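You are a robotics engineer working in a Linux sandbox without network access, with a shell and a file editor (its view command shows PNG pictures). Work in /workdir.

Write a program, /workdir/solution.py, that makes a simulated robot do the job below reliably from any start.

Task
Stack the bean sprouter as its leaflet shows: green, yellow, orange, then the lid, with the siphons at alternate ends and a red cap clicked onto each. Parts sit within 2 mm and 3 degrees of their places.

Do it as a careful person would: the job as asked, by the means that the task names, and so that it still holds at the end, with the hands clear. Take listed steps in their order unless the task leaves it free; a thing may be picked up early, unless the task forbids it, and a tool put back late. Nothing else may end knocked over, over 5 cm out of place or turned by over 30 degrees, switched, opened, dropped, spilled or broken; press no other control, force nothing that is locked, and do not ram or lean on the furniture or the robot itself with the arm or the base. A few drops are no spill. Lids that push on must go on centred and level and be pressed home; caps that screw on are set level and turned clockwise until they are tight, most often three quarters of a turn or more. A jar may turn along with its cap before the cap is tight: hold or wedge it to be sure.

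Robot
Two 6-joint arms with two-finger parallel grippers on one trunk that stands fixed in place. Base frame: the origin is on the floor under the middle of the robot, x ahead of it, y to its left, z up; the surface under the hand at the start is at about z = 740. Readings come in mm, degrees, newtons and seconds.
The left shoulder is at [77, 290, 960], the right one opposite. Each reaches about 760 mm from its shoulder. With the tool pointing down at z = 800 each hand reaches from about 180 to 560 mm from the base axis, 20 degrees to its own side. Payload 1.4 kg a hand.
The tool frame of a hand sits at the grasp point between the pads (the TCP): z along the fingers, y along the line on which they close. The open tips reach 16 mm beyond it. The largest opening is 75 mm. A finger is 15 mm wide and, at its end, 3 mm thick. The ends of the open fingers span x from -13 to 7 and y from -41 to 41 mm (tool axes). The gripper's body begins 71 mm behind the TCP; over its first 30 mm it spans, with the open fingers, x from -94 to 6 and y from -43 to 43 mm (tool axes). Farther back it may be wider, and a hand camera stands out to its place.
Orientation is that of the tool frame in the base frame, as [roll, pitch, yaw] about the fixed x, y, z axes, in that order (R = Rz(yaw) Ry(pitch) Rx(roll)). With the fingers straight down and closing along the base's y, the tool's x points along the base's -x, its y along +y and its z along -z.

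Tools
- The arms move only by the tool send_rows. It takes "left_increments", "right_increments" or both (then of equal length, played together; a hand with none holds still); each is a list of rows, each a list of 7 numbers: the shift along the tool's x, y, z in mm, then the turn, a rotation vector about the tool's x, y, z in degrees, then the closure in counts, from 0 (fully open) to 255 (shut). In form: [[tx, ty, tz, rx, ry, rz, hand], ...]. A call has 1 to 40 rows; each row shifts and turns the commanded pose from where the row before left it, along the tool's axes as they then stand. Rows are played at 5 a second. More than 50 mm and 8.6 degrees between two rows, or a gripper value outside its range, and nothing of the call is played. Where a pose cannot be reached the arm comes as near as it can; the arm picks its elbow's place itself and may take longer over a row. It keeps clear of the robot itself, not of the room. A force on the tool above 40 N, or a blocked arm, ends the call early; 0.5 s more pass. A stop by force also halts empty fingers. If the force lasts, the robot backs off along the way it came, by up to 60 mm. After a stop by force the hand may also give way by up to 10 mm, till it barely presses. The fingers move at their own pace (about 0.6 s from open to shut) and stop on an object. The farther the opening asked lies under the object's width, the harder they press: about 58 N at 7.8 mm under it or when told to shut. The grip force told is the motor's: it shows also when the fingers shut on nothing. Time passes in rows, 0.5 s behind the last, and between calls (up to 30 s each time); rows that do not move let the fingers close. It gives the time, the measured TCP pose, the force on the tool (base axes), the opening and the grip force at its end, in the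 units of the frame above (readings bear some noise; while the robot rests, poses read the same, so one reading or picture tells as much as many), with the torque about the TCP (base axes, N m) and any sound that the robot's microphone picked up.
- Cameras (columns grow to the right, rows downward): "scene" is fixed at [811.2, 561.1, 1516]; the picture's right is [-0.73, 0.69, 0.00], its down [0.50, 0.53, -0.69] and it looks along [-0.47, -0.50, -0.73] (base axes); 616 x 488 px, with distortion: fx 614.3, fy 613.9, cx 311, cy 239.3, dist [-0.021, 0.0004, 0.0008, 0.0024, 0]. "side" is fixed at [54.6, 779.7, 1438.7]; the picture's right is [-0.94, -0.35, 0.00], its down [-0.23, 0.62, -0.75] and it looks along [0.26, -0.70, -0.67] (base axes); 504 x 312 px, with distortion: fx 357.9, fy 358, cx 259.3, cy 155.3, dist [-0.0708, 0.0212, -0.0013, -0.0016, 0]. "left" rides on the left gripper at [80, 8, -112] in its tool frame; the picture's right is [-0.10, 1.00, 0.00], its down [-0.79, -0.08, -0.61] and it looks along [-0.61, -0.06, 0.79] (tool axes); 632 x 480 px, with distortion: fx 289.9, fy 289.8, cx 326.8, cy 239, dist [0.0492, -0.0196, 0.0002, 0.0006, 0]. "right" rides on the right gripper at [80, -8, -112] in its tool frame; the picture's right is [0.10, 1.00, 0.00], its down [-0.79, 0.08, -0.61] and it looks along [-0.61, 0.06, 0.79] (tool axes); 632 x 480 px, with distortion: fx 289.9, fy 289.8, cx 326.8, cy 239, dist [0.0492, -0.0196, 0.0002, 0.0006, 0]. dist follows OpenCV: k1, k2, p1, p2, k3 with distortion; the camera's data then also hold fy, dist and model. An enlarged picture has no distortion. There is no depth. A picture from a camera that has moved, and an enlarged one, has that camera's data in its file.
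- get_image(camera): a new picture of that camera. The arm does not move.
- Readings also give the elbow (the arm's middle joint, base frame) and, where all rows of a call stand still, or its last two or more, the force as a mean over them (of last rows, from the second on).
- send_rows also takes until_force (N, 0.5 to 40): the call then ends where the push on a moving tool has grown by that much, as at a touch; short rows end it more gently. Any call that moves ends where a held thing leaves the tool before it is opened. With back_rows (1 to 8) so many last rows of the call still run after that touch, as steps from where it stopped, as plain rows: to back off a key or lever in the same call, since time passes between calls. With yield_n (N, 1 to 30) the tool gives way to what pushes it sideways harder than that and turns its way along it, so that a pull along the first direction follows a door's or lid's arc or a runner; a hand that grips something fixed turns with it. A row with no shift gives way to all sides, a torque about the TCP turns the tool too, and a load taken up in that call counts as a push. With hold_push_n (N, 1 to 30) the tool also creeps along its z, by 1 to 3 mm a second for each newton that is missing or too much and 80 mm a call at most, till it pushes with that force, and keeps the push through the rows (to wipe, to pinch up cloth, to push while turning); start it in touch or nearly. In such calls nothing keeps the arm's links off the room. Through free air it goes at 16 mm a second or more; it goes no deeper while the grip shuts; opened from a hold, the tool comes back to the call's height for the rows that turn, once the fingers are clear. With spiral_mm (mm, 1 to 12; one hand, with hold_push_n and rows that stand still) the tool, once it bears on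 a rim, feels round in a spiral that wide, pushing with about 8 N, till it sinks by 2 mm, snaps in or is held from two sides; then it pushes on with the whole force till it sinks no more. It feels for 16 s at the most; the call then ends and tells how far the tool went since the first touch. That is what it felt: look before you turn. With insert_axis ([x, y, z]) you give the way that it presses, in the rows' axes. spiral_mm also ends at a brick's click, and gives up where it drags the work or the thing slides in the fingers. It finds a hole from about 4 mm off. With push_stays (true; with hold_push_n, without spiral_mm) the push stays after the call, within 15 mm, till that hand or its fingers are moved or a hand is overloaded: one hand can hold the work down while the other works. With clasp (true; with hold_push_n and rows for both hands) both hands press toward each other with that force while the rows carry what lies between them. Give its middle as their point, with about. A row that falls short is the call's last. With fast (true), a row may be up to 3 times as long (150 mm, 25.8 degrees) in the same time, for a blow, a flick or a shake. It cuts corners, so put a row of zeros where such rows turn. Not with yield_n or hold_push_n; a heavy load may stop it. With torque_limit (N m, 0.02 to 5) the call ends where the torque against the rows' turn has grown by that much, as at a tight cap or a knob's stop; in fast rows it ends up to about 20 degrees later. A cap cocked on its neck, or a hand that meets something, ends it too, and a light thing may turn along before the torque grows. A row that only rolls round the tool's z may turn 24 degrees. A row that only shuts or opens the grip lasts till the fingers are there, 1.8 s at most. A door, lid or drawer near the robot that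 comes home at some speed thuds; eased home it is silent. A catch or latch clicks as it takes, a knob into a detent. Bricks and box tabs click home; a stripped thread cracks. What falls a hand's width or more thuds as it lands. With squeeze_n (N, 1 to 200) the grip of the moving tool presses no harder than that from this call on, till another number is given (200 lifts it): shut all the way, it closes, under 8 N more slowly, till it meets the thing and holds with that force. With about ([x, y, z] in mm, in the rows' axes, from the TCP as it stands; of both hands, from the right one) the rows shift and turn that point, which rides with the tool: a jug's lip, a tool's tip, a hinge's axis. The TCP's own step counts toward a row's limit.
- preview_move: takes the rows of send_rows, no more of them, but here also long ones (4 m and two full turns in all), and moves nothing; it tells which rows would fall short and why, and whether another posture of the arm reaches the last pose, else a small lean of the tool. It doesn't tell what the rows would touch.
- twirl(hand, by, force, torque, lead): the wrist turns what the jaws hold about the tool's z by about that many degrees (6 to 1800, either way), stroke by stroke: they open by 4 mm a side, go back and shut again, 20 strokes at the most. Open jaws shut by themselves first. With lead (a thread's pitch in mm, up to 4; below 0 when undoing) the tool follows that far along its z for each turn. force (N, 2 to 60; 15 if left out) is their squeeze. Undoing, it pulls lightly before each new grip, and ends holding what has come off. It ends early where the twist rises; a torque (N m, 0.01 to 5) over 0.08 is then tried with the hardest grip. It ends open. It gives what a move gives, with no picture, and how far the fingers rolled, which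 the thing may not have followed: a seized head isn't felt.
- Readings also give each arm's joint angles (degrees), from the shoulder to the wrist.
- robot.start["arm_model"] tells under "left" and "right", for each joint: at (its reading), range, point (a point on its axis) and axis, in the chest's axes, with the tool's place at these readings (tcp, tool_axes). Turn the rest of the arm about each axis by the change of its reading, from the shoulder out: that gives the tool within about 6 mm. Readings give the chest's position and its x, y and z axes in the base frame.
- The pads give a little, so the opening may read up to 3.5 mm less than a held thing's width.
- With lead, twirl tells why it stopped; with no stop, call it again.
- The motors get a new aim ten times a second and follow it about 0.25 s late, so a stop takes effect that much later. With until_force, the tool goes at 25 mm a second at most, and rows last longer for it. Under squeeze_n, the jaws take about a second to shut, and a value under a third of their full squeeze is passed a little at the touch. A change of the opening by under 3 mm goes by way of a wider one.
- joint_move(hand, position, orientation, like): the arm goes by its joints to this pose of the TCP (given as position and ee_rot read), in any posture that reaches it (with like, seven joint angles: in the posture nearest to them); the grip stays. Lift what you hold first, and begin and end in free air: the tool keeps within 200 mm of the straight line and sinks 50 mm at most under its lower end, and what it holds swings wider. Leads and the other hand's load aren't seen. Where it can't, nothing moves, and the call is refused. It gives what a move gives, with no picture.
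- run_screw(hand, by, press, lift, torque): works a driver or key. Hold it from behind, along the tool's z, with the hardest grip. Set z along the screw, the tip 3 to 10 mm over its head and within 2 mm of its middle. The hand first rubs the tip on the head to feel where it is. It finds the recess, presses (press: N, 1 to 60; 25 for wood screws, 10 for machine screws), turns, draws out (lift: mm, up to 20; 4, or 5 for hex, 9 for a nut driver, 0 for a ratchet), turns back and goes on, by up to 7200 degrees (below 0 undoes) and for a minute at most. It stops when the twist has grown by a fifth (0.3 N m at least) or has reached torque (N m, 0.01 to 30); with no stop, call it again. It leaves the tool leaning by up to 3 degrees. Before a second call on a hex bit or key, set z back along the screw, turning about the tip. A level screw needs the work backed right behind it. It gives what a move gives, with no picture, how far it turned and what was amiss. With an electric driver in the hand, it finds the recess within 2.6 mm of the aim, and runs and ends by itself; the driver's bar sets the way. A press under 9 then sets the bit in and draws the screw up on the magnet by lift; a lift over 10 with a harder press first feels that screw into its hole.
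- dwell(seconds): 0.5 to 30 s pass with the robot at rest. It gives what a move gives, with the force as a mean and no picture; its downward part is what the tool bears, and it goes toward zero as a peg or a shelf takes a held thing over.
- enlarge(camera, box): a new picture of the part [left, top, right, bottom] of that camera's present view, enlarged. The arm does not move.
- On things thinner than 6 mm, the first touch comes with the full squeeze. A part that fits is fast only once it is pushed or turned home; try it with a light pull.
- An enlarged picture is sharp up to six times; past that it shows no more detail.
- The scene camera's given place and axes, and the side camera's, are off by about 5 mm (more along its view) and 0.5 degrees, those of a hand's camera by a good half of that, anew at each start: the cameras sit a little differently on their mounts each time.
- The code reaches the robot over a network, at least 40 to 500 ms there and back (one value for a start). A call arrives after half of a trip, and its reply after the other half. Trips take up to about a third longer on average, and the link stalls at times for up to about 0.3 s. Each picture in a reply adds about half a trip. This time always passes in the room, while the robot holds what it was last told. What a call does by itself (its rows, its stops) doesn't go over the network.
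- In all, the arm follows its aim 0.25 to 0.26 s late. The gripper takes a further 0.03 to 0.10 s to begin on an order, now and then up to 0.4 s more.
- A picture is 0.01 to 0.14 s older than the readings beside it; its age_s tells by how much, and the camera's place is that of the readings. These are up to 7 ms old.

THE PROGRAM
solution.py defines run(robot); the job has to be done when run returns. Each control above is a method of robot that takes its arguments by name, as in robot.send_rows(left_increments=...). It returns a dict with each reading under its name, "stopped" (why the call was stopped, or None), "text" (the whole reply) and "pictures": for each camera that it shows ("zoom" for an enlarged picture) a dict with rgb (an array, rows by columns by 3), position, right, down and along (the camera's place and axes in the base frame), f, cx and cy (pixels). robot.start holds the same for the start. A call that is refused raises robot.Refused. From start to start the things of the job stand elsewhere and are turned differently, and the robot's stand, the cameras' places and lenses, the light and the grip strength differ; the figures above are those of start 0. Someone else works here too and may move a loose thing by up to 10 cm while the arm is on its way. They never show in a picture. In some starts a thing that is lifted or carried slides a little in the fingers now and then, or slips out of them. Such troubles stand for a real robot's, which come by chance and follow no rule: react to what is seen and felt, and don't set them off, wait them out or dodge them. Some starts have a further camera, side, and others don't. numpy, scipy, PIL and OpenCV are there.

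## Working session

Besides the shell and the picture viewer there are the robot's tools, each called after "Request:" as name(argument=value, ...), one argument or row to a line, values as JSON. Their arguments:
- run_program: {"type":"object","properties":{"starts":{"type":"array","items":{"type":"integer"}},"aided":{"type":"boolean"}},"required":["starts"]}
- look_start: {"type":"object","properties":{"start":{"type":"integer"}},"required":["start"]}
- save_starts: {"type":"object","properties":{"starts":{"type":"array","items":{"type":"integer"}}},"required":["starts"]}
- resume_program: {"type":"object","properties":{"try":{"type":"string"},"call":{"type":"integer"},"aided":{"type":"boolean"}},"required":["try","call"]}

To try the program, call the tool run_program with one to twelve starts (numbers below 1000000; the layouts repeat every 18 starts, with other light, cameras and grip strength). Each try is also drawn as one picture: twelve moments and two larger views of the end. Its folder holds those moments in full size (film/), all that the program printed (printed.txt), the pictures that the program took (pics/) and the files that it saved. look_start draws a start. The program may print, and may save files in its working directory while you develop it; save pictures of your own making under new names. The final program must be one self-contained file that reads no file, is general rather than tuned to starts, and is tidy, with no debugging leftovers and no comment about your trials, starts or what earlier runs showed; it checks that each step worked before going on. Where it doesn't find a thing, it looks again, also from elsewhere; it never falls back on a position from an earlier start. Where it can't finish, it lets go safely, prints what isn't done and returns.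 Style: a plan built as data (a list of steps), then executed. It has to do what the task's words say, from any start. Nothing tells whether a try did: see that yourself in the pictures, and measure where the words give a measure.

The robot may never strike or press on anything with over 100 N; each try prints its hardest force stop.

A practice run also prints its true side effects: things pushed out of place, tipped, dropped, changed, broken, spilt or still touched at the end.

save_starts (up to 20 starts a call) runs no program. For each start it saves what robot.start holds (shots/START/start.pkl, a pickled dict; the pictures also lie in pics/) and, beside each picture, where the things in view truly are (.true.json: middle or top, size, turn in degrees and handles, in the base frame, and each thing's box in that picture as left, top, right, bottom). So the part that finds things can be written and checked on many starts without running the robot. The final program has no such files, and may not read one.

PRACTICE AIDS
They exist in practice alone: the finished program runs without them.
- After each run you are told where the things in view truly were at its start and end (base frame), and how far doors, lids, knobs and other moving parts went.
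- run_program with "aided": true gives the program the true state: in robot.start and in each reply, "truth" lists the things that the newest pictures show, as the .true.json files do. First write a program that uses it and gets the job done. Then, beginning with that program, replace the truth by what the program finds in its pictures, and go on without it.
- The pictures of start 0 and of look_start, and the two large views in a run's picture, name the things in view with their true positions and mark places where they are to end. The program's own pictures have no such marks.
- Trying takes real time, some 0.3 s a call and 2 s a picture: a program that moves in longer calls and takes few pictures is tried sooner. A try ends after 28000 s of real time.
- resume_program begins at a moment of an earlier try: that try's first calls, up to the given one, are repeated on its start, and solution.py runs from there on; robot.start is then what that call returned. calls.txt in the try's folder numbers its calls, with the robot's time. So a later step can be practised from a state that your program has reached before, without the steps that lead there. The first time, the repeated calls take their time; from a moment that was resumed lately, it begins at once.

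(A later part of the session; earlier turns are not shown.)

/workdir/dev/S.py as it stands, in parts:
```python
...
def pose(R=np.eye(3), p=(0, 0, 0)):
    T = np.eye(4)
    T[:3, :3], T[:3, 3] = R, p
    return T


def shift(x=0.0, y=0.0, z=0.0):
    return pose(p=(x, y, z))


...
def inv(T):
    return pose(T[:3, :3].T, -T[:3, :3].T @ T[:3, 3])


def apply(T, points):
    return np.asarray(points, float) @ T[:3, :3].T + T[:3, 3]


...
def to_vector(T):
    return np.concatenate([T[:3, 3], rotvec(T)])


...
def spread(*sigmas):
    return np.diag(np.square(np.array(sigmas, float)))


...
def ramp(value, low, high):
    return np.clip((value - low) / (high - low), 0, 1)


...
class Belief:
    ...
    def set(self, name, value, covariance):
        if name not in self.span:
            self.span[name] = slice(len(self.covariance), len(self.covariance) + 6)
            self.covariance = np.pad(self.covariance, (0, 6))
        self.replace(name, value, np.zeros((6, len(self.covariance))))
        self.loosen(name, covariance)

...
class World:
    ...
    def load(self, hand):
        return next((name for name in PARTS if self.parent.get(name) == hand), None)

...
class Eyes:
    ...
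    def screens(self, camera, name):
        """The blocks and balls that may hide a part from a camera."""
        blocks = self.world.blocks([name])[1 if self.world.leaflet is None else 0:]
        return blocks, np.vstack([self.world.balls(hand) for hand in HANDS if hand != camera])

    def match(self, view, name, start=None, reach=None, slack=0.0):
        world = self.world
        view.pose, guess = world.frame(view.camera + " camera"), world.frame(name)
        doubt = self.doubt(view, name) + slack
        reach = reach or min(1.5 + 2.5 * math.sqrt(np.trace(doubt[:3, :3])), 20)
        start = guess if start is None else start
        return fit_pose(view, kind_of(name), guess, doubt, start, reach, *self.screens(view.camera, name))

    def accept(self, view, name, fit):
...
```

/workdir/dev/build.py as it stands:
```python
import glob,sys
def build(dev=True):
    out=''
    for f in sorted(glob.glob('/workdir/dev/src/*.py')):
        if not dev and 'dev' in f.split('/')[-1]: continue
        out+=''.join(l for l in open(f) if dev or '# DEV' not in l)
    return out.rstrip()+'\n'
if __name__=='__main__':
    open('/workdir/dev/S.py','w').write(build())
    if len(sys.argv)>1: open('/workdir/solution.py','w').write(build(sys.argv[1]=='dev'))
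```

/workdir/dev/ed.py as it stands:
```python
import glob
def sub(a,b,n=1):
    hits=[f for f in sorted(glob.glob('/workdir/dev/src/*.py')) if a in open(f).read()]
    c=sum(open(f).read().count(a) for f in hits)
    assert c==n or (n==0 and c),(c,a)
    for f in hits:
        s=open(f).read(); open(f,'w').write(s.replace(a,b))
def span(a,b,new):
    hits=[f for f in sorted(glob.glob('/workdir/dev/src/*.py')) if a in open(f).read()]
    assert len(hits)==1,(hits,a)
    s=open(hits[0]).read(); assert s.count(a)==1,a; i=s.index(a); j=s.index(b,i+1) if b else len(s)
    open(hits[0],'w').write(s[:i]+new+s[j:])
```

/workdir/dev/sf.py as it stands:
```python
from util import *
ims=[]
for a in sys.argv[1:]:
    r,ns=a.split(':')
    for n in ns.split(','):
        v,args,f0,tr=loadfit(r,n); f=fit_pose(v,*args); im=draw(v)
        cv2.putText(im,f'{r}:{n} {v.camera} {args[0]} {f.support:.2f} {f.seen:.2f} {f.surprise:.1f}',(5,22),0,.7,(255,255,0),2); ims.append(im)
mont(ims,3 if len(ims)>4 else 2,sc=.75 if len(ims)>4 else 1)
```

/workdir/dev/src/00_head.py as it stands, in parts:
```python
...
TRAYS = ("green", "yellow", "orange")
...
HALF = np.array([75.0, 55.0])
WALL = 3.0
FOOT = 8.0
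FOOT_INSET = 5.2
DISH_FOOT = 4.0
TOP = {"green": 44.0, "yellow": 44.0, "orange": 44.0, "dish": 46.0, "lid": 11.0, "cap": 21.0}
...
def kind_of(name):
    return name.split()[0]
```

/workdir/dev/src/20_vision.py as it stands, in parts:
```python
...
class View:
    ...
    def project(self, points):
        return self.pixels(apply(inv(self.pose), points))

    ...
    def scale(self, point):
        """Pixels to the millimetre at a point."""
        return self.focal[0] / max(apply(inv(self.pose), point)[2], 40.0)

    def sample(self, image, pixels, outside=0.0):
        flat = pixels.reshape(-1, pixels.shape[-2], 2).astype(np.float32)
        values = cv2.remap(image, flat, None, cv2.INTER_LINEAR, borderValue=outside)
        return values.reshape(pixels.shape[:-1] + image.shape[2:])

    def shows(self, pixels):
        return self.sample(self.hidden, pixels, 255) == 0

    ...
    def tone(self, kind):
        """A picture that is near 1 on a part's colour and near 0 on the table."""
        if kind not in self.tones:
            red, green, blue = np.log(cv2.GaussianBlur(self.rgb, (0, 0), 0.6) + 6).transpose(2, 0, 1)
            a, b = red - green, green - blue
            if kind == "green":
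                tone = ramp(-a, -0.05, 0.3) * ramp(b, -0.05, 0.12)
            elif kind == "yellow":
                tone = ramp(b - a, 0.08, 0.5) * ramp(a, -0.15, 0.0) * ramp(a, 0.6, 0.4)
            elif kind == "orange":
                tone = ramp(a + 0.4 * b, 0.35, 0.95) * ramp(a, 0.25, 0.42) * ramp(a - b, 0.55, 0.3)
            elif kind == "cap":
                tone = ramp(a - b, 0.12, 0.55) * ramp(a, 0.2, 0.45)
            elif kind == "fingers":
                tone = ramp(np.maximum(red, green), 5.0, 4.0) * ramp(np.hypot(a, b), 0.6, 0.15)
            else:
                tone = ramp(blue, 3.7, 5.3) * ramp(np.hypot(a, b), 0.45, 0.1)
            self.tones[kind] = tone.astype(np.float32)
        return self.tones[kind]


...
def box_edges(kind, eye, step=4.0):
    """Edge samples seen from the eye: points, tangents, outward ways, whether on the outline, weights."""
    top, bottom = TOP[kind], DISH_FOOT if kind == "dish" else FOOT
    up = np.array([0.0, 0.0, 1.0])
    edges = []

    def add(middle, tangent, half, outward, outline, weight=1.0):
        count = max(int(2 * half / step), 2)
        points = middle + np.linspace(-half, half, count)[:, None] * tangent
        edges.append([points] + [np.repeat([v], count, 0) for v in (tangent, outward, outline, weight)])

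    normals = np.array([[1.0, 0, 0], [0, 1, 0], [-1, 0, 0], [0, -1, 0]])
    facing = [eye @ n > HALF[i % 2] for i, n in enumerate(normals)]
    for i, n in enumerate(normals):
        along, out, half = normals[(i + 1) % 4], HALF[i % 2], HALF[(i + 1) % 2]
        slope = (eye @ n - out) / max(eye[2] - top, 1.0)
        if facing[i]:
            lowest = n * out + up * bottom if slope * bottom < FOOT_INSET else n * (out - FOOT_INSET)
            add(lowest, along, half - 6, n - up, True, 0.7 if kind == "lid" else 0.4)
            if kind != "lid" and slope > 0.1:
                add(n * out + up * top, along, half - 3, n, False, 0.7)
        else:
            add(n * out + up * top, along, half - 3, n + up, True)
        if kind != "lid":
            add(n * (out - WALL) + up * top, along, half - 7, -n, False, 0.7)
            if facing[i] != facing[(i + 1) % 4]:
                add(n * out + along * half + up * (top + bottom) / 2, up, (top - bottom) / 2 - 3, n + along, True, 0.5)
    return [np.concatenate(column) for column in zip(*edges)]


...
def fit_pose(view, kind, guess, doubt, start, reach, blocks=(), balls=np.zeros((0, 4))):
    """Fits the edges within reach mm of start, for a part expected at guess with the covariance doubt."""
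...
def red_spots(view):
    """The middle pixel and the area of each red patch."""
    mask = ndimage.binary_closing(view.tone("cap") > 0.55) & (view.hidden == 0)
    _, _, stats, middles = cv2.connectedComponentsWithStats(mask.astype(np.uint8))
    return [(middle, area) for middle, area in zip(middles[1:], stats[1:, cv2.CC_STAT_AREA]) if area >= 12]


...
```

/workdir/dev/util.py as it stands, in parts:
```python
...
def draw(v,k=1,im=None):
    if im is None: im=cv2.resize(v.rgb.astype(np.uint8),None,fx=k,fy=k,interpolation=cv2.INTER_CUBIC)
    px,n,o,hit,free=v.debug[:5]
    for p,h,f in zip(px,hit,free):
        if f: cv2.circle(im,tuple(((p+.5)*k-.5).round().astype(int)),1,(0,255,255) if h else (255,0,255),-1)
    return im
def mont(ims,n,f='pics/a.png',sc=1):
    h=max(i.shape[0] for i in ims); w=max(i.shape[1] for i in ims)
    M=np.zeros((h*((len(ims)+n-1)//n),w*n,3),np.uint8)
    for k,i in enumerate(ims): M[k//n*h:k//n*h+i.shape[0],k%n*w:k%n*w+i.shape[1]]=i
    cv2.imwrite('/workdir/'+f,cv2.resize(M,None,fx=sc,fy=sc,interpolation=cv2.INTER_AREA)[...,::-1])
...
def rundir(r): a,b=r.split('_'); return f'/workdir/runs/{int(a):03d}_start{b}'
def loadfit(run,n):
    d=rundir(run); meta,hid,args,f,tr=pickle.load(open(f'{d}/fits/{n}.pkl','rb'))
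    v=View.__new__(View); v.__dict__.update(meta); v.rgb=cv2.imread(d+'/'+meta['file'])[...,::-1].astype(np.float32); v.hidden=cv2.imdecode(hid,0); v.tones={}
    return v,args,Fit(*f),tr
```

View /workdir/pics/a.png

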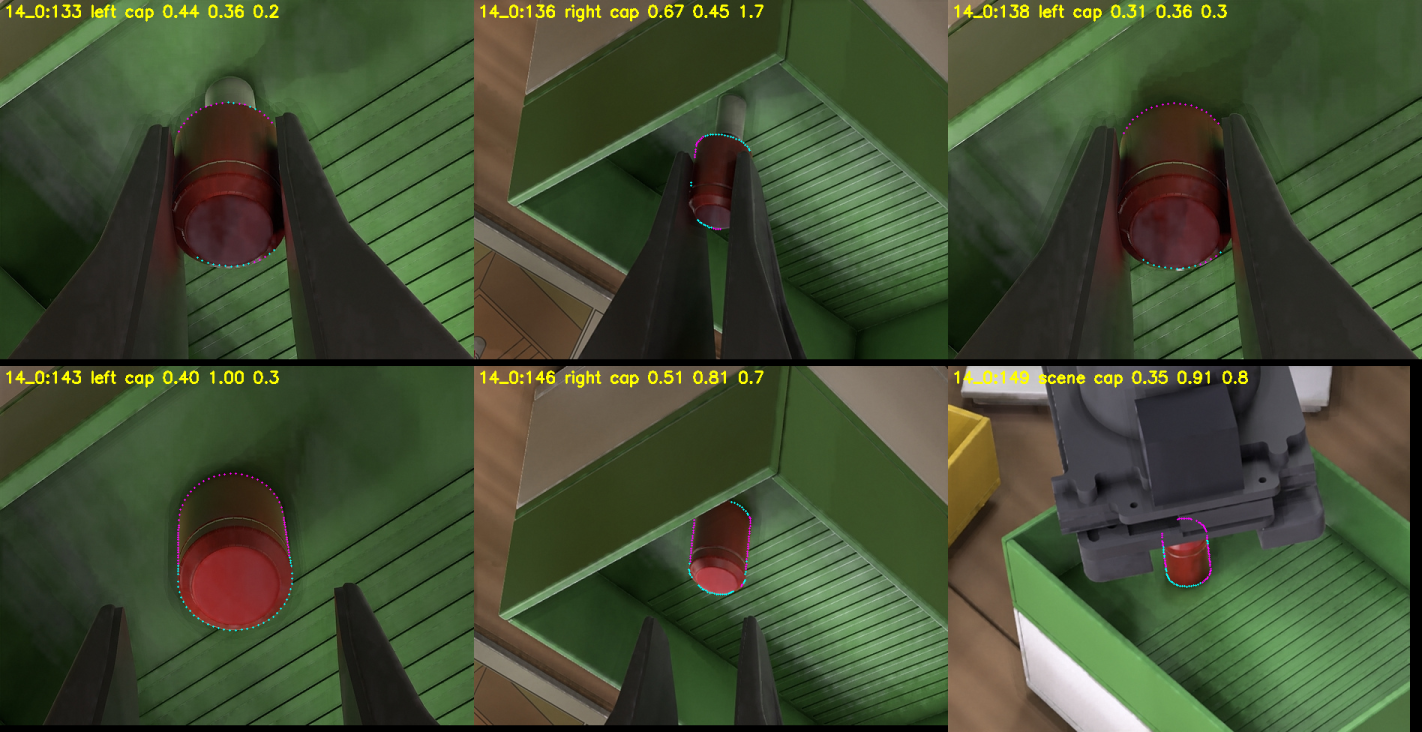

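```bash
cd /workdir/dev && cat > /tmp/e.py <<'EOF'
from ed import *
sub('''            elif kind == "cap":
                tone = ramp(a - b, 0.12, 0.55) * ramp(a, 0.2, 0.45)
''','''            elif kind == "red":
                tone = ramp(a - b, 0.12, 0.55) * ramp(a, 0.2, 0.45)
            elif kind == "cap":
                tone = a
''')
sub('view.tone("cap") > 0.55','view.tone("red") > 0.55')
sub('"""A picture that is near 1 on a part\'s colour and near 0 on the table."""','"""A picture that is higher by about 1 on a part\'s colour than on the table."""')
EOF
PYTHONPATH=. python3 /tmp/e.py && python3 build.py dev && python3 sf.py 14_0:133,136,138,143,146,149
```

```text
(no output)
```

View /workdir/pics/a.png

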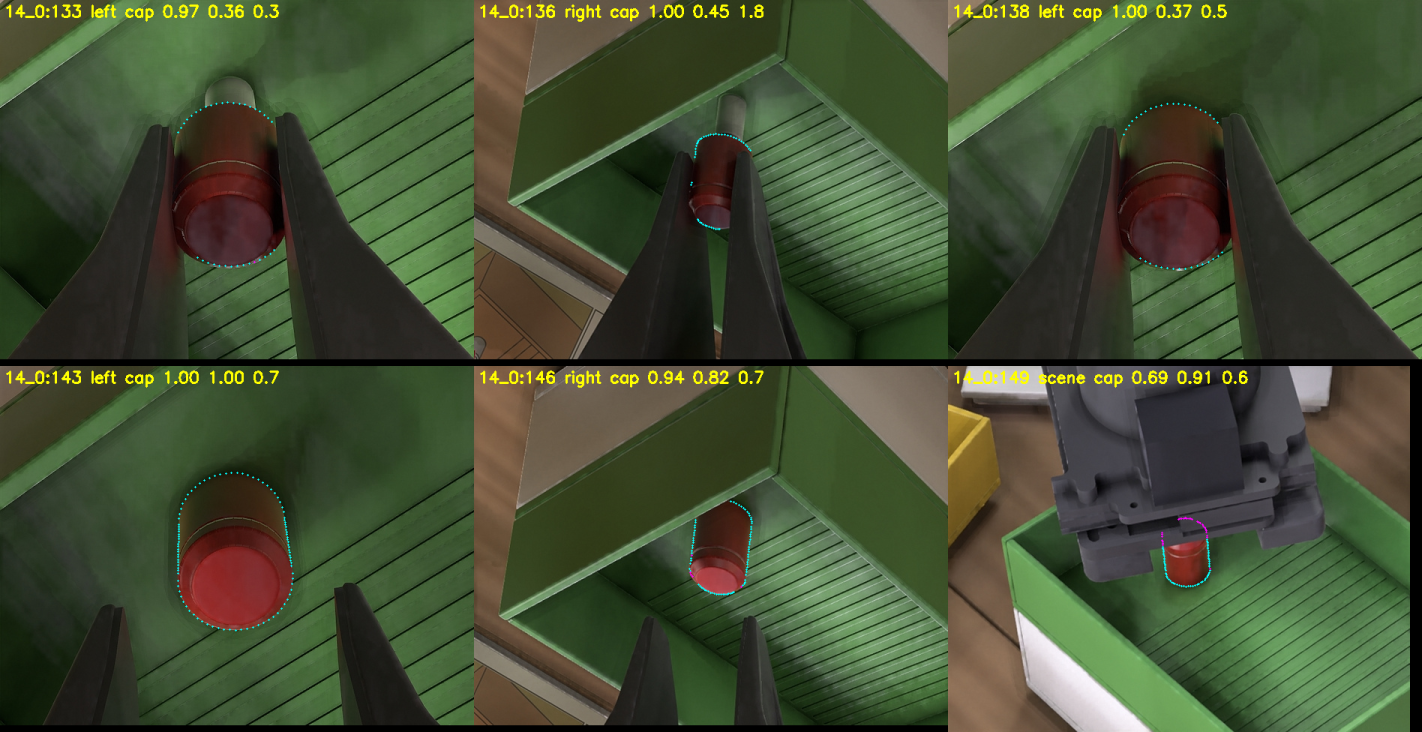

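```bash
cd /workdir && W=150 dev/lg 14_0 44 84 NOTHING
```

```text
44 rows left 1 [358.3 43 829.7] F [-0.8 2 -0.9] gap 2.4 
45 rows left 1 [359.4 43.4 825.4] F [-0.9 0.7 0.2] gap 2.4 
46 rows left 1 [359.4 44.2 824.8] F [0.5 -0.2 -0.4] gap 2.4 
47 fit#71 left green sup 0.65 seen 0.52 sur 0.5 sc 1.7 d [0 0.1 0.1 0 -0.1 0] true [411 48 811] -91 tilt 0 err [3.7 -0.5 0.5]
48 fit#72 right dish sup 0.99 seen 0.33 sur 0.1 sc 2.1 d [0 0 0 0 0 0] true [411 46 763] 89 tilt 0 err [3.5 1.5 0]
48 fit#73 right green sup 0.58 seen 0.79 sur 1.2 sc 2.1 d [-1.6 -0.2 -0.2 -0.2 0.1 0] true [411 48 811] -91 tilt 0 err [3.5 1 0.2]
48 fit#74 right green sup 0.75 seen 0.78 sur 0.8 sc 2.1 d [-3.2 -0.2 -0.9 -0.1 0.2 -0.4] true [411 48 811] -91 tilt 0 err [3.5 2.7 -0.6]
48 miss [-3.2 0.1 10.5 0 0.1 -0.4]
49 rows left 1 [359.9 40.6 824.1] F [-3 3.4 -0.7] gap 2.4 
50 rows left 1 [360.2 40 824.8] F [2.2 -1.7 -0.8] gap 2.4 
51 rows left 1 [359.4 40.9 824.8] F [1.9 -2 -1.4] gap 2.4 
52 fit#75 left green sup 0.60 seen 0.51 sur 1.5 sc 1.8 d [2.2 0.1 1 0.1 -0.4 0.2] true [413 46 810] -90 tilt 0 err [1.5 -0.6 1.5]
53 fit#76 right dish sup 1.00 seen 0.24 sur 0.1 sc 2.1 d [0 0 0 0 0 0] true [411 46 763] 89 tilt 0 err [3.3 1.5 0]
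53 fit#77 right green sup 0.57 seen 0.78 sur 1.5 sc 2.1 d [-1 1 -0.4 0 0.1 0.2] true [413 46 810] -90 tilt 0 err [2.4 1.5 0.6]
53 fit#78 right green sup 0.71 seen 0.78 sur 0.7 sc 2.1 d [-2.5 1.2 -1.4 -0.1 0 0.1] true [413 46 810] -90 tilt 0 err [2.6 3 -0.4]
53 miss [-1.5 1.2 9.6 -0.1 -0.1 0.1]
54 rows left 1 [357.1 40 825.5] F [1.4 -1.1 -2.1] gap 2.4 
55 rows left 1 [358 39.5 827.3] F [-1.1 0.4 -0.8] gap 2.4 
56 fit#79 left green sup 0.63 seen 0.51 sur 1.7 sc 1.8 d [2.2 -0.7 0.9 0.1 -0.1 0] true [411 44 813] -90 tilt 0 err [2.3 1.3 0.1]
57 fit#80 right dish sup 0.89 seen 0.33 sur 0.1 sc 2.1 d [0 0 0 0 0 0] true [411 46 763] 89 tilt 0 err [3.2 1.6 0]
57 fit#81 right green sup 0.72 seen 0.78 sur 0.6 sc 2.1 d [-0.7 0.2 -0.1 0 0.1 0.1] true [411 44 813] -90 tilt 0 err [3 3 -0.4]
57 miss [0.5 -0.1 12.6 0 0.1 0.4]
58 rows left 5 [358 39.6 814.5] F [-0.1 0.6 2] gap 2.4 
59 fit#82 left green sup 0.63 seen 0.51 sur 0.3 sc 1.8 d [0.1 -0.1 0.2 0.2 0.1 0.1] true [411 45 801] -90 tilt 1 err [2.7 1.7 -0.9]
60 fit#83 right green sup 0.69 seen 0.69 sur 0.8 sc 2.2 d [-0.3 0.3 0.8 -0.2 0 0] true [411 45 801] -90 tilt 1 err [3 2 -0.1]
60 fit#84 right dish sup 0.98 seen 0.24 sur 0.2 sc 2.1 d [-0.1 0 0 0 0 0] true [411 46 763] 89 tilt 0 err [3.1 1.5 0]
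60 seat [0.4 -0.1 0.9 0 0.3 0.4] False
61 rows left 1 [358.5 39.5 814.1] F [-1.8 2.6 0.4] gap 18.4 
62 rows left 4 [358.2 40 850.7] F [0.8 -0.1 -1.7] gap 18.4 
63 fit#85 left green sup 0.85 seen 0.87 sur 0.8 sc 2.4 d [-1.3 -0.2 -0.3 -0.4 -0.6 -0.1] true [411 45 800] -90 tilt 0 err [2.9 3.5 0.6]
64 fit#86 right green sup 0.68 seen 0.82 sur 1.1 sc 2.2 d [0.3 0.1 -0.8 0.4 0.1 0.1] true [411 45 800] -90 tilt 0 err [3 2.5 0]
64 fit#87 right dish sup 0.97 seen 0.24 sur 0.2 sc 2.1 d [0 0 0 0 0 0] true [411 46 763] 89 tilt 0 err [3.1 1.4 0]
65 fit#88 scene green sup 0.90 seen 0.94 sur 0.9 sc 2.1 d [0.4 0 0.2 0 0.1 0.1] true [411 45 800] -90 tilt 0 err [3 2 0.2]
65 fit#89 scene dish sup 0.83 seen 0.44 sur 0.6 sc 2.1 d [0.2 -0.1 -0.1 0 0 0] true [411 46 763] 89 tilt 0 err [3.3 1.6 -0.1]
65 sits green [0.5 -0.2 0.3 0 -0.2 0.4]
66 fit#90 left green sup 0.88 seen 0.86 sur 0.5 sc 1.5 d [-0.1 0 0 -0.1 -0.1 0] true [411 45 800] -90 tilt 0 err [3.1 2.2 0.2]
66 fit#91 left yellow sup 0.95 seen 0.22 sur 0.7 sc 0.8 d [-0.2 0 0.4 0 0 0] true [489 -167 762] 112 tilt 0 err [3.7 1.9 0.4]
66 fit#92 left cap sup 0.83 seen 1.00 sur 0.6 sc 1.5 d [-0.2 0.1 0.3 0 0.1 0] true [253 108 750] 77 tilt 0 err [1.8 1.4 0.9]
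67 fit#93 right green sup 0.64 seen 0.91 sur 0.6 sc 0.8 d [0 0 -0.1 0 -0.1 0] true [411 45 800] -90 tilt 0 err [3.2 2.2 0.1]
67 fit#94 right yellow sup 1.00 seen 0.15 sur 1.3 sc 2 d [0.2 -0.1 0.4 0 0 0] true [489 -167 762] 112 tilt 0 err [3.7 2.4 0.4]
67 fit#95 right orange sup 0.68 seen 0.90 sur 1.1 sc 0.5 d [0.2 0.3 -0.7 0.1 -0.2 0] true [542 311 762] -121 tilt 0 err [2.3 2.2 -0.7]
67 fit#96 right lid sup 1.00 seen 0.38 sur 1.3 sc 1.5 d [0.2 0 0.4 0.1 -0.1 0] true [301 -152 756] 134 tilt 0 err [3.3 0.8 0.5]
68 fit#97 scene green sup 0.78 seen 0.94 sur 0.3 sc 0.6 d [0 0 -0.1 0 0 0] true [411 45 800] -90 tilt 0 err [3.5 2.3 0.1]
68 fit#98 scene yellow sup 0.86 seen 1.00 sur 0.5 sc 0.6 d [0 0 -0.1 0 0 0] true [489 -167 762] 112 tilt 0 err [4.3 2.5 -0.1]
68 fit#99 scene orange sup 0.72 seen 0.81 sur 0.4 sc 0.7 d [0 0.1 0.1 0 0 0] true [542 311 762] -121 tilt 0 err [2.5 2.6 0]
68 fit#100 scene lid sup 0.61 seen 0.49 sur 0.2 sc 0.5 d [0 0 0 0 0 0] true [301 -152 756] 134 tilt 0 err [3.6 0.7 0.2]
68 MOVE cap 2 left cost 1.5 base green grasp [-0.4 1.4 23] lean 0 q [40 24 131 25 90 -35] [34 48 75 57 90 94] to [414.5 5.3 790.2] off [-0.3 0 0.5 -0.
69 preview rt: row 3 4 (row 3: the arm would meet the other arm; short by 21 mm and 5 degre
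72 rows right 17 [231.2 -113.6 1007.9] F [-1.1 -0.8 -1.4] gap 75 
75 rows left 11 [266.3 153.1 803.1] F [0.5 0.3 1.3] gap 34.5 
76 fit#101 left cap sup 0.96 seen 1.00 sur 0.9 sc 8.7 d [-1.4 0.1 -0.9 0 0 0] true [266 156 750] 11 tilt 0 err [1.4 1.7 -0.3]
77 rows left 2 [267.4 152.3 789] F [0.4 -0.3 2.9] gap 34.5 
78 fit#102 left cap sup 1.00 seen 1.00 sur 0.2 sc 8.8 d [0 0 -0.2 0 0 0] true [266 156 750] 11 tilt 0 err [2.8 1.2 0.4]
79 rows left 9 [266.7 152.5 762.3] F [-0.2 -0.3 1.1] gap 34.5 
80 fit#103 left cap sup 0.85 seen 1.00 sur 1.2 sc 9 d [-0.8 -0.9 -0.3 -0.1 0.1 -0.1] true [266 156 750] 11 tilt 0 err [2 0.4 0.2]
80 grasp miss [-0.4 -0.9 0 0.1 -0.3 0.3]
81 rows left 1 [266.1 153.7 761.4] F [1.4 -1.7 0.4] gap 14.8 
82 fit#104 left cap sup 0.81 seen 0.37 sur 0.7 sc 9 d [0.3 0.2 -0.2 -0.3 -0.1 0] true [266 156 751] 11 tilt 0 err [2.8 1.5 -0.7]
83 rows left 9 [267.3 154.3 811.1] F [0.7 -0.4 -0.7] gap 14.8 
84 fit#105 left cap sup 0.86 seen 0.37 sur 0.9 sc 8.9 d [0 -0.2 -0.2 -1.2 0.7 0] true [267 156 800] 11 tilt 0 err [2.9 1.8 -0.3]
```

```bash
cd /workdir && python3 dev/sf.py 14_0:75,77,78,76
```

```text
(no output)
```

View /workdir/pics/a.png

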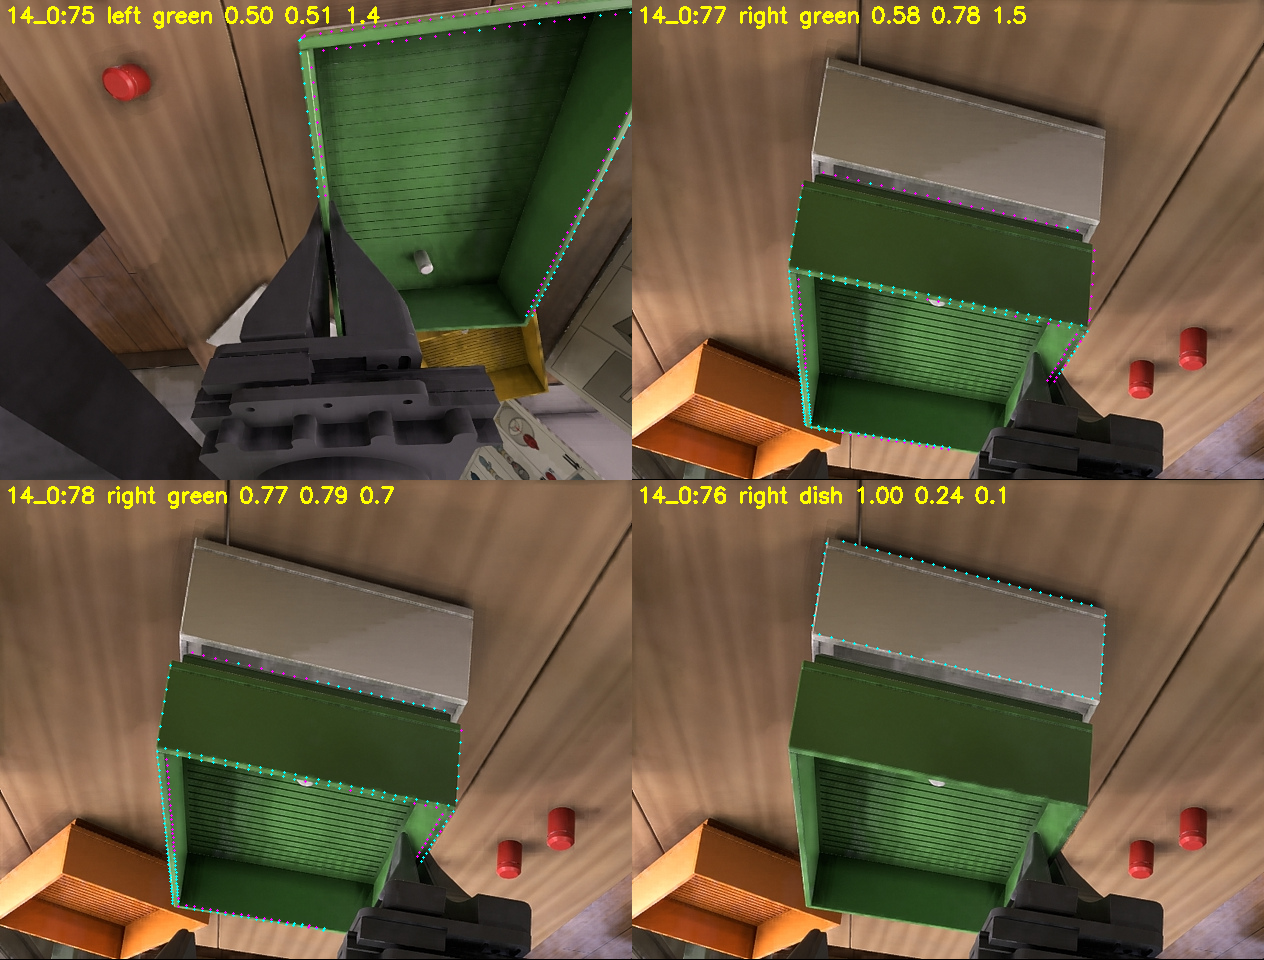

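```bash
cd /workdir/dev && cat > /tmp/t.py <<'EOF'
from util import *
ims=[]
for n,dx in ((75,0),(75,-1.5),(78,0)):
    v,args,f0,tr=loadfit('14_0',n)
    kind,guess,doubt,st,reach,*rest=args
    print(np.sqrt(np.diag(doubt)),reach)
    if n==78: guess=f0.pose
    f=fit_pose(v,kind,guess@shift(dx),spread(3,3,3,2,2,2),guess@shift(dx),1,*rest)
    print(n,f.support,to_vector(inv(guess)@f.pose))
    px,nn,o,hit,free,pts,outl,res,push=v.debug
    key=[(round(p[2]),bool(ol),'x%+.0f'%p[0] if abs(p[0]) in (75,72,69.8) else '', 'y%+.0f'%p[1] if abs(p[1]) in (55,52,49.8) else '') for p,ol in zip(pts.round(1),outl)]
    for k in sorted(set(key)):
        m=np.array([a==k for a in key])&free
        if m.sum()>2: print(k,m.sum(),np.round(res[m][::3],1))
    ims.append(draw(v,2))
mont([ims[0][:400,560:],ims[1][:400,560:],ims[2][340:740,280:984],ims[2][560:960,280:984]],2)
EOF
PYTHONPATH=. python3 /tmp/t.py
```

```text
Traceback (most recent call last):
  File "/tmp/t.py", line 1, in <module>
    from util import *
  File "/workdir/dev/util.py", line 3, in <module>
    from S import *
  File "/workdir/dev/S.py", line 10, in <module>
    import cv2
ModuleNotFoundError: No module named 'cv2'
```

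View /workdir/pics/a.png

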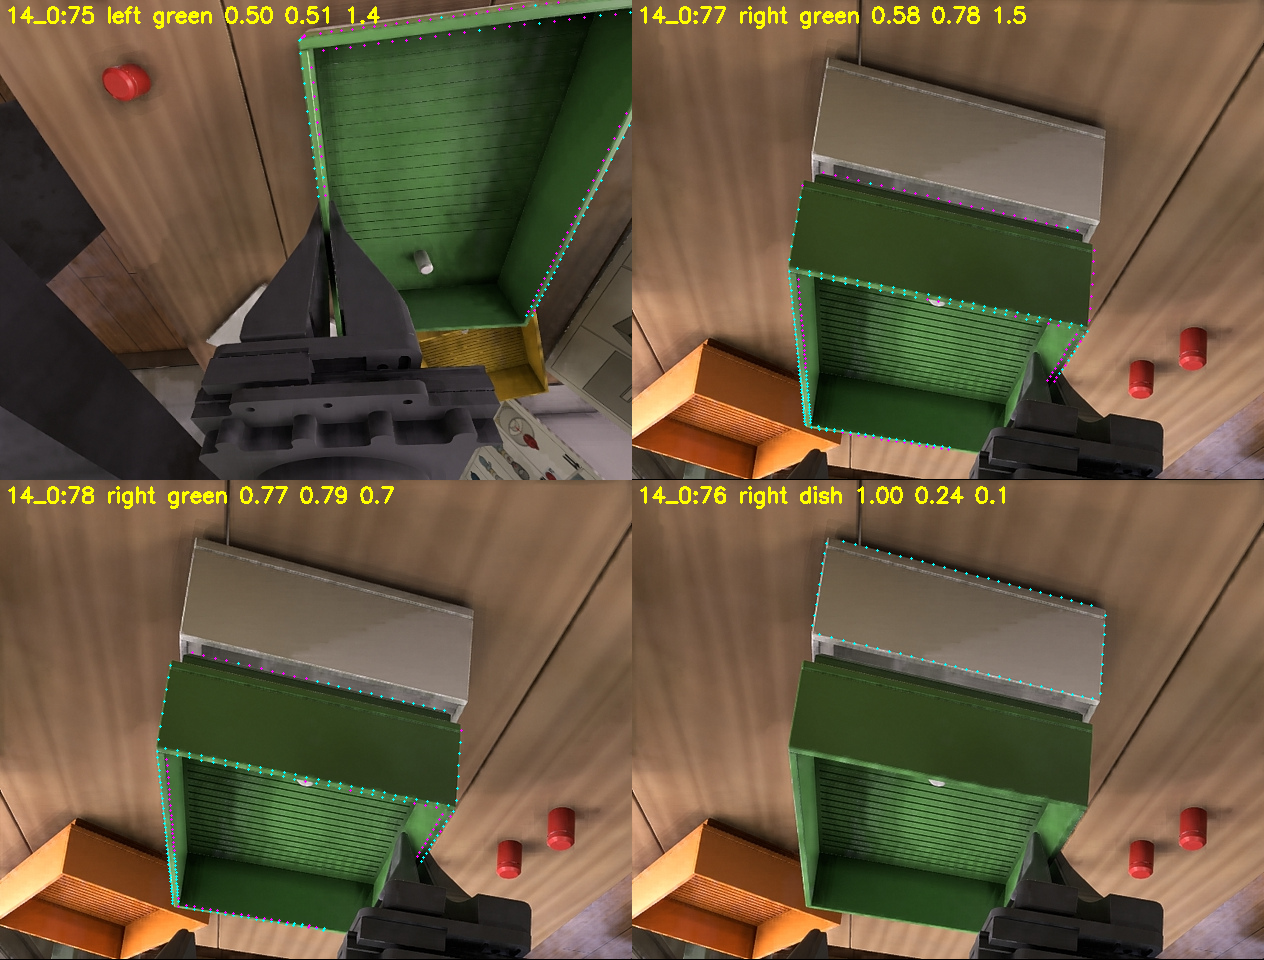

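```bash
cd /workdir/dev && python3 - < /tmp/t.py
```

```text
[1.78 1.44 1.26 0.62 0.51 0.47] 8.041737221149116
75 0.6515151515151514 [ 2.23  0.13  1.05  0.07 -0.45  0.32]
(8, True, 'x-75', '') 22 [-0.1 -1.5 -0.7  1.9 -1.6 -2.  -1.8 -1.7]
(44, False, '', 'y+52') 27 [-0.5 -0.8 -0.9 -1.5 -1.6 -2.1 -0.6 -0.9 -2.5]
(44, False, '', 'y-52') 12 [-1.2 -0.9 -0.7 -0.7]
(44, False, 'x-72', '') 22 [-1.  -1.1 -1.5 -0.4 -0.3 -0.1 -0.4  0.6]
(44, True, '', 'y+55') 26 [-0.8 -0.6 -0.4 -0.3 -0.2 -0.3 -0.1  0.1  0. ]
(44, True, '', 'y-55') 12 [ 0.1 -1.2  0.2 -0.7]
[1.78 1.44 1.26 0.62 0.51 0.47] 8.041737221149116
75 0.5616113744075828 [-2.11  0.29  0.77  0.19 -0.27  0.4 ]
(8, True, 'x-75', '') 12 [-2. -2. -2. -2.]
(44, False, '', 'y+52') 27 [-0.9 -1.1 -1.1 -1.5 -1.7 -2.3 -2.5 -2.5 -2.5]
(44, False, '', 'y-52') 13 [-1.5 -1.  -1.  -0.8  2.5]
(44, False, 'x+72', '') 4 [-0.5  0.5]
(44, False, 'x-72', '') 17 [-0.  -0.1  0.  -1.1  0.1  0. ]
(44, True, '', 'y+55') 26 [-0.5 -0.3 -0.1 -0.1 -0.1 -0.2 -0.1  0.1 -0. ]
(44, True, '', 'y-55') 13 [-0.  -0.9 -0.8 -0.6 -0.1]
[4.21 4.13 4.11 6.02 6.01 6.01] 19.465511131362568
78 0.755291005291005 [-0.18  0.04 -0.22  0.01 -0.07 -0.04]
(0, True, 'x+70', '') 24 [-0.2 -0.3 -0.4 -0.6 -0.8 -1.1 -1.5 -1.6]
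(44, False, '', 'y+52') 34 [-2.4 -2.1 -1.7 -1.8 -1.1 -1.3 -1.1 -0.2 -0.8 -0.  -0.1  0.7]
(44, False, '', 'y-52') 10 [ 1.4  1.1 -2.5  1.8]
(44, False, 'x+72', '') 24 [-1.1 -0.5  0.2 -0.6 -2.4 -0.2 -0.2 -0. ]
(44, False, 'x+75', '') 24 [ 0.9  0.7  0.2  0.1 -0.2  0.8  0.3  0.1]
(44, False, 'x-72', '') 19 [-1.6 -1.6 -1.5 -1.2 -1.2 -1.1 -1. ]
(44, True, '', 'y+55') 34 [-0.  -0.2 -0.4 -0.8  0.6  0.1  0.1  0.1 -0.2 -0.3 -0.4 -0.5]
(44, True, '', 'y-55') 11 [0.1 0.6 0.6 0.3]
(44, True, 'x-75', '') 19 [-0.5 -0.4 -0.5 -0.7 -0.8 -0.9 -0.9]
```

```bash
cd /workdir/dev && python3 - <<'EOF'
from util import *
v,args,f0,tr=loadfit('14_0',75); a=v.rgb.astype(np.uint8)
v,args,f0,tr=loadfit('14_0',78); b=v.rgb.astype(np.uint8)
v,args,f0,tr=loadfit('14_0',146); c=v.rgb.astype(np.uint8)
z=lambda im,x,y,w=90,h=70: cv2.resize(im[y:y+h,x:x+w],None,fx=5,fy=5,interpolation=cv2.INTER_CUBIC)
mont([z(a,280,15),z(b,140,250),z(b,150,385),z(b,150,145),z(c,60,300),z(c,390,100)],3)
EOF
```

```text
(no output)
```

View /workdir/pics/a.png

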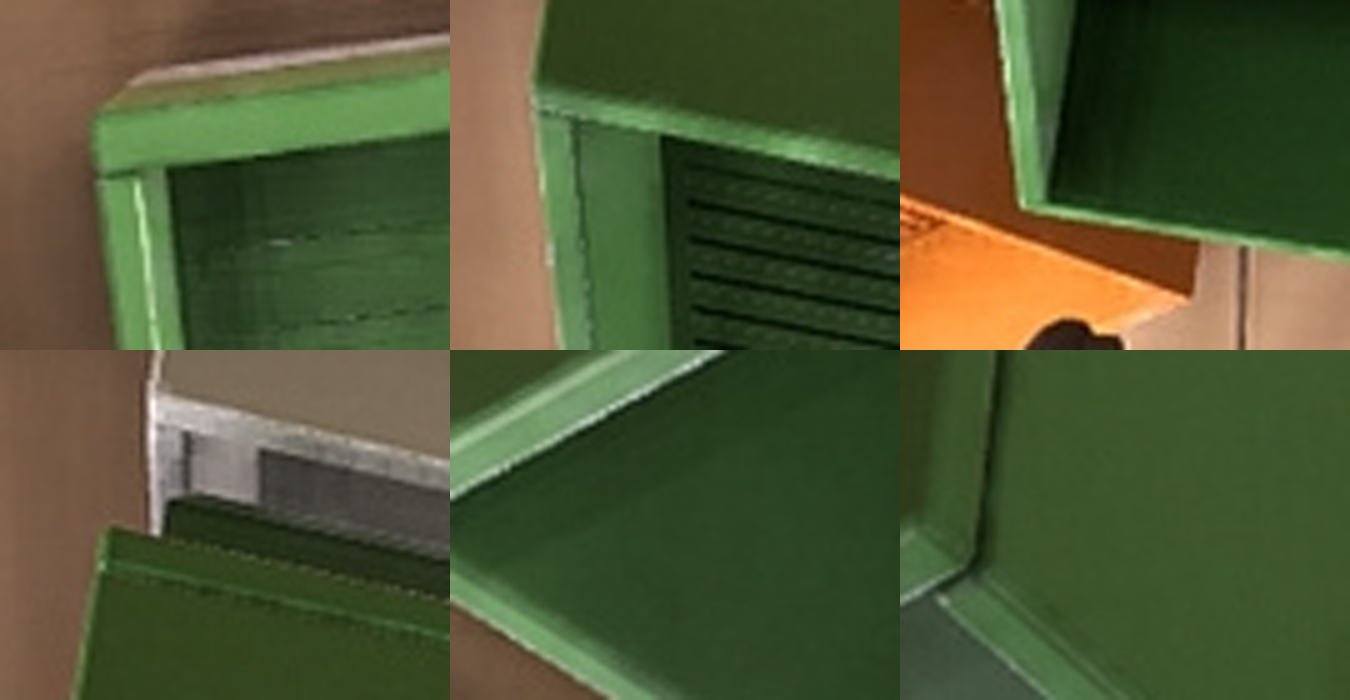

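```bash
cd /workdir/dev && cat > cal2.py <<'EOF'
from util import *
import os
runs=sys.argv[1:]
rows={}; sup=[]
for r in runs:
    for fn in glob.glob(rundir(r)+'/fits/*.pkl'):
        n=os.path.basename(fn)[:-4]
        meta,hid,args,f,tr=pickle.load(open(fn,'rb'))
        if args[0] in('cap','fingers') or f[2]<0.68 or f[3]<0.55: continue
        v,args,f0,tr=loadfit(r,n)
        if v.scale(f0.pose[:3,3])<1.3: continue
        kind,guess,doubt,st,reach,*rest=args
        f=fit_pose(v,kind,f0.pose,spread(2,2,2,1,1,1),f0.pose,1,*rest); sup.append(f.support)
        px,nn,o,hit,free,pts,outl,res,push=v.debug
        eye=apply(inv(f.pose),v.pose[:3,3])
        for p,ol,fr,rs,pu in zip(pts,outl,free,res,push):
            if not fr or abs(rs)>2.2: continue
            d=HALF-np.abs(p[:2]); ax=int(np.argmin(d)); n3=np.zeros(3); n3[ax]=np.sign(p[ax])
            top=p[2]>TOP[kind]-1.5
            if d.max()<1: c='corner'; n3=np.append(np.sign(p[:2]),0)
            elif top and d[ax]<1.3: c='out sil' if ol else 'out crease'
            elif top: c='in sil' if eye@n3>HALF[ax]-3 else 'in crease'
            elif p[2]<1.5: c='foot'
            else: c='bottom'
            rows.setdefault((kind if kind in('dish','lid') else 'tray',c),[]).append((pu@n3,pu[2],rs))
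print(len(sup),np.mean(sup))
for k in sorted(rows):
    a=np.array(rows[k]); w=np.ones(len(a))
    for _ in range(5):
        x=np.linalg.lstsq(a[:,:2]*w[:,None],a[:,2]*w,rcond=None)[0]; e=a[:,2]-a[:,:2]@x; w=1/np.sqrt(1+(e/.5)**2)
    print(k,len(a),'out,up',x,'mad',np.median(abs(a[:,2])).round(2),np.median(abs(e)).round(2))
EOF
ls ../runs | tail -8; python3 cal2.py 14_0 14_1
```

```text
008_start0
009_start0
010_start2
011_start0
012_start0
013_start0
014_start0
014_start1
113 0.8529224105312425
('dish', 'bottom') 372 out,up [0.07 0.08] mad 0.08 0.09
('dish', 'corner') 125 out,up [-0.08 -0.  ] mad 0.22 0.17
('dish', 'in crease') 254 out,up [ 0.29 -0.24] mad 0.24 0.26
('dish', 'in sil') 343 out,up [0.1  0.09] mad 0.14 0.12
('dish', 'out crease') 386 out,up [0.07 0.09] mad 0.34 0.36
('dish', 'out sil') 301 out,up [-0.02  0.03] mad 0.07 0.07
('lid', 'bottom') 81 out,up [0.07 1.05] mad 0.4 0.26
('lid', 'foot') 34 out,up [137214.1  131985.81] mad 0.09 0.09
('lid', 'out sil') 124 out,up [-0.01 -0.01] mad 0.11 0.1
('tray', 'bottom') 2757 out,up [0.03 0.58] mad 0.25 0.2
('tray', 'corner') 1079 out,up [-0.07 -0.  ] mad 0.34 0.27
('tray', 'foot') 1383 out,up [0.74 1.33] mad 0.71 0.27
('tray', 'in crease') 4949 out,up [ 0.23 -0.18] mad 0.41 0.35
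('tray', 'in sil') 4040 out,up [0.18 0.14] mad 0.37 0.24
('tray', 'out crease') 3548 out,up [-0.14 -0.18] mad 0.31 0.21
('tray', 'out sil') 5475 out,up [-0.01 -0.01] mad 0.17 0.17
```

```bash
cd /workdir/dev && python3 - <<'EOF'
from ed import *
span('''    normals = np.array([[1.0, 0, 0], [0, 1, 0], [-1, 0, 0], [0, -1, 0]])''','''    return [np.concatenate(column) for column in zip(*edges)]''','''    normals = np.array([[1.0, 0, 0], [0, 1, 0], [-1, 0, 0], [0, -1, 0]])
    slopes = (normals @ eye - np.tile(HALF, 2)) / max(eye[2] - top, 1.0)
    facing = slopes > 0.08
    for i, n in enumerate(normals):
        along, out, half = normals[(i + 1) % 4], HALF[i % 2], HALF[(i + 1) % 2]
        if facing[i]:
            lowest = n * out + up * bottom if slopes[i] * bottom < FOOT_INSET else n * (out - FOOT_INSET)
            add(lowest + 3 * ROUNDING * up, along, half - 6, n - up, True, 0.7 if kind == "lid" else 0.4)
            if kind != "lid":
                add(n * out + up * top - ROUNDING * (n + up), along, half - 3, n, False, 0.7)
        else:
            add(n * out + up * top, along, half - 3, n + up, True)
        if kind != "lid":
            add(n * (out - WALL + ROUNDING) + up * top, along, half - 7, -n, False, 0.5)
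            if facing[i] != facing[(i + 1) % 4]:
                add(n * out + along * half + up * (top + bottom) / 2, up, (top - bottom) / 2 - 3, n + along, True, 0.5)
''')
sub('WALL = 3.0\n','WALL = 3.0\nROUNDING = 0.25\n')
sub('''        start = guess if start is None else start
        return fit_pose(view, kind_of(name), guess, doubt, start, reach, *self.screens(view.camera, name))
''','''        start, screens = guess if start is None else start, self.screens(view.camera, name)
        fits = [fit_pose(view, kind_of(name), guess, doubt, start, reach, *screens)]
        if fits[0].support < 0.85 and fits[0].seen > 0.2:
            fits.append(fit_pose(view, kind_of(name), guess, doubt, start, 1.0, *screens))
        return max(fits, key=lambda fit: fit.support)
''')
EOF
python3 build.py dev; sed -i 's/if d.max()<1: c/if d.max()<1.1: c/' cal2.py; python3 cal2.py 14_0 14_1 | grep -v dish; python3 - <<'EOF'
from util import *
for n in (71,75,79,82,73,77,81,83,86):
    v,args,f0,tr=loadfit('14_0',n); f=fit_pose(v,*args); print(n,round(f0.support,2),round(f.support,2),to_vector(inv(args[1])@f.pose))
EOF
```

```text
113 0.8369403041741749
('lid', 'bottom') 57 out,up [0.13 1.02] mad 0.42 0.38
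('lid', 'foot') 34 out,up [250357.43 244179.91] mad 0.1 0.11
('lid', 'out sil') 150 out,up [ 0.02 -0.04] mad 0.1 0.1
('tray', 'bottom') 2145 out,up [-0.04 -0.11] mad 0.2 0.2
('tray', 'corner') 1078 out,up [-0.09  0.  ] mad 0.44 0.37
('tray', 'foot') 1396 out,up [1.33 1.82] mad 0.82 0.32
('tray', 'in crease') 4811 out,up [ 0.12 -0.23] mad 0.43 0.36
('tray', 'in sil') 3966 out,up [-0.01  0.12] mad 0.3 0.22
('tray', 'out crease') 3671 out,up [ 0.05 -0.04] mad 0.32 0.24
('tray', 'out sil') 6066 out,up [0.01 0.02] mad 0.16 0.16
71 0.65 0.52 [ 0.01  0.09  0.08 -0.03 -0.03 -0.01]
75 0.6 0.8 [ 1.1   0.31  0.8   0.07 -0.15  0.35]
79 0.63 0.75 [ 1.16 -0.65  0.78  0.14  0.09  0.17]
82 0.63 0.84 [-0.73 -0.07  0.07  0.21 -0.03  0.03]
73 0.58 0.75 [-1.16 -0.29 -0.35 -0.2  -0.2  -0.07]
77 0.57 0.68 [-0.52  1.   -0.26  0.08 -0.05  0.17]
81 0.72 0.8 [ 0.06  0.24 -0.34  0.03 -0.27  0.06]
83 0.69 0.75 [ 0.05  0.31  0.4  -0.14 -0.41 -0.06]
86 0.68 0.74 [ 0.44  0.04 -0.93  0.36 -0.04  0.06]
```

```bash
cd /workdir/dev && python3 - <<'EOF'
from util import *
import os
ims=[]
for r in ('14_0','14_1'):
    for n in sorted(int(os.path.basename(f)[:-4]) for f in glob.glob(rundir(r)+'/fits/*.pkl')):
        meta,hid,args,f,tr=pickle.load(open(rundir(r)+f'/fits/{n}.pkl','rb'))
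        if args[0] not in TRAYS or f[2]<0.68 or f[3]<0.55: continue
        v,args,f0,tr=loadfit(r,n)
        if v.scale(f0.pose[:3,3])<1.6 or 775<f0.pose[2,3]<783: continue
        kind,guess,doubt,st,reach,*rest=args
        T=fit_pose(v,kind,f0.pose,spread(2,2,2,1,1,1),f0.pose,1,*rest).pose
        eye=apply(inv(T),v.pose[:3,3])
        for ax,sg in ((0,1),(0,-1),(1,1),(1,-1)):
            sl=(eye[ax]*sg-HALF[ax])/(eye[2])
            if sl>0.6:
                zs=np.arange(14,-8,-.125); al=np.arange(-6,6,.125)
                P=np.zeros((len(zs),len(al),3)); P[...,ax]=sg*HALF[ax]; P[...,1-ax]=al[None]; P[...,2]=zs[:,None]
                px=v.project(apply(T,P))
                if not v.shows(px).all(): continue
                im=np.clip(v.sample(v.rgb,px)*1.6,0,255).astype(np.uint8)
                for z in (8,0,5.2/sl): im[int((14-z)*8),:14]=(255,0,0) if z in(8,0) else (0,255,255)
                cv2.putText(im,f'{sl:.2f} {T[2,3]-740:.0f}',(2,12),0,.45,(255,255,255),1); ims.append((sl,im))
ims.sort(key=lambda a:a[0]); ims=ims[::max(1,len(ims)//24)]
mont([i for _,i in ims[:26]],13)
EOF
```

```text
(no output)
```

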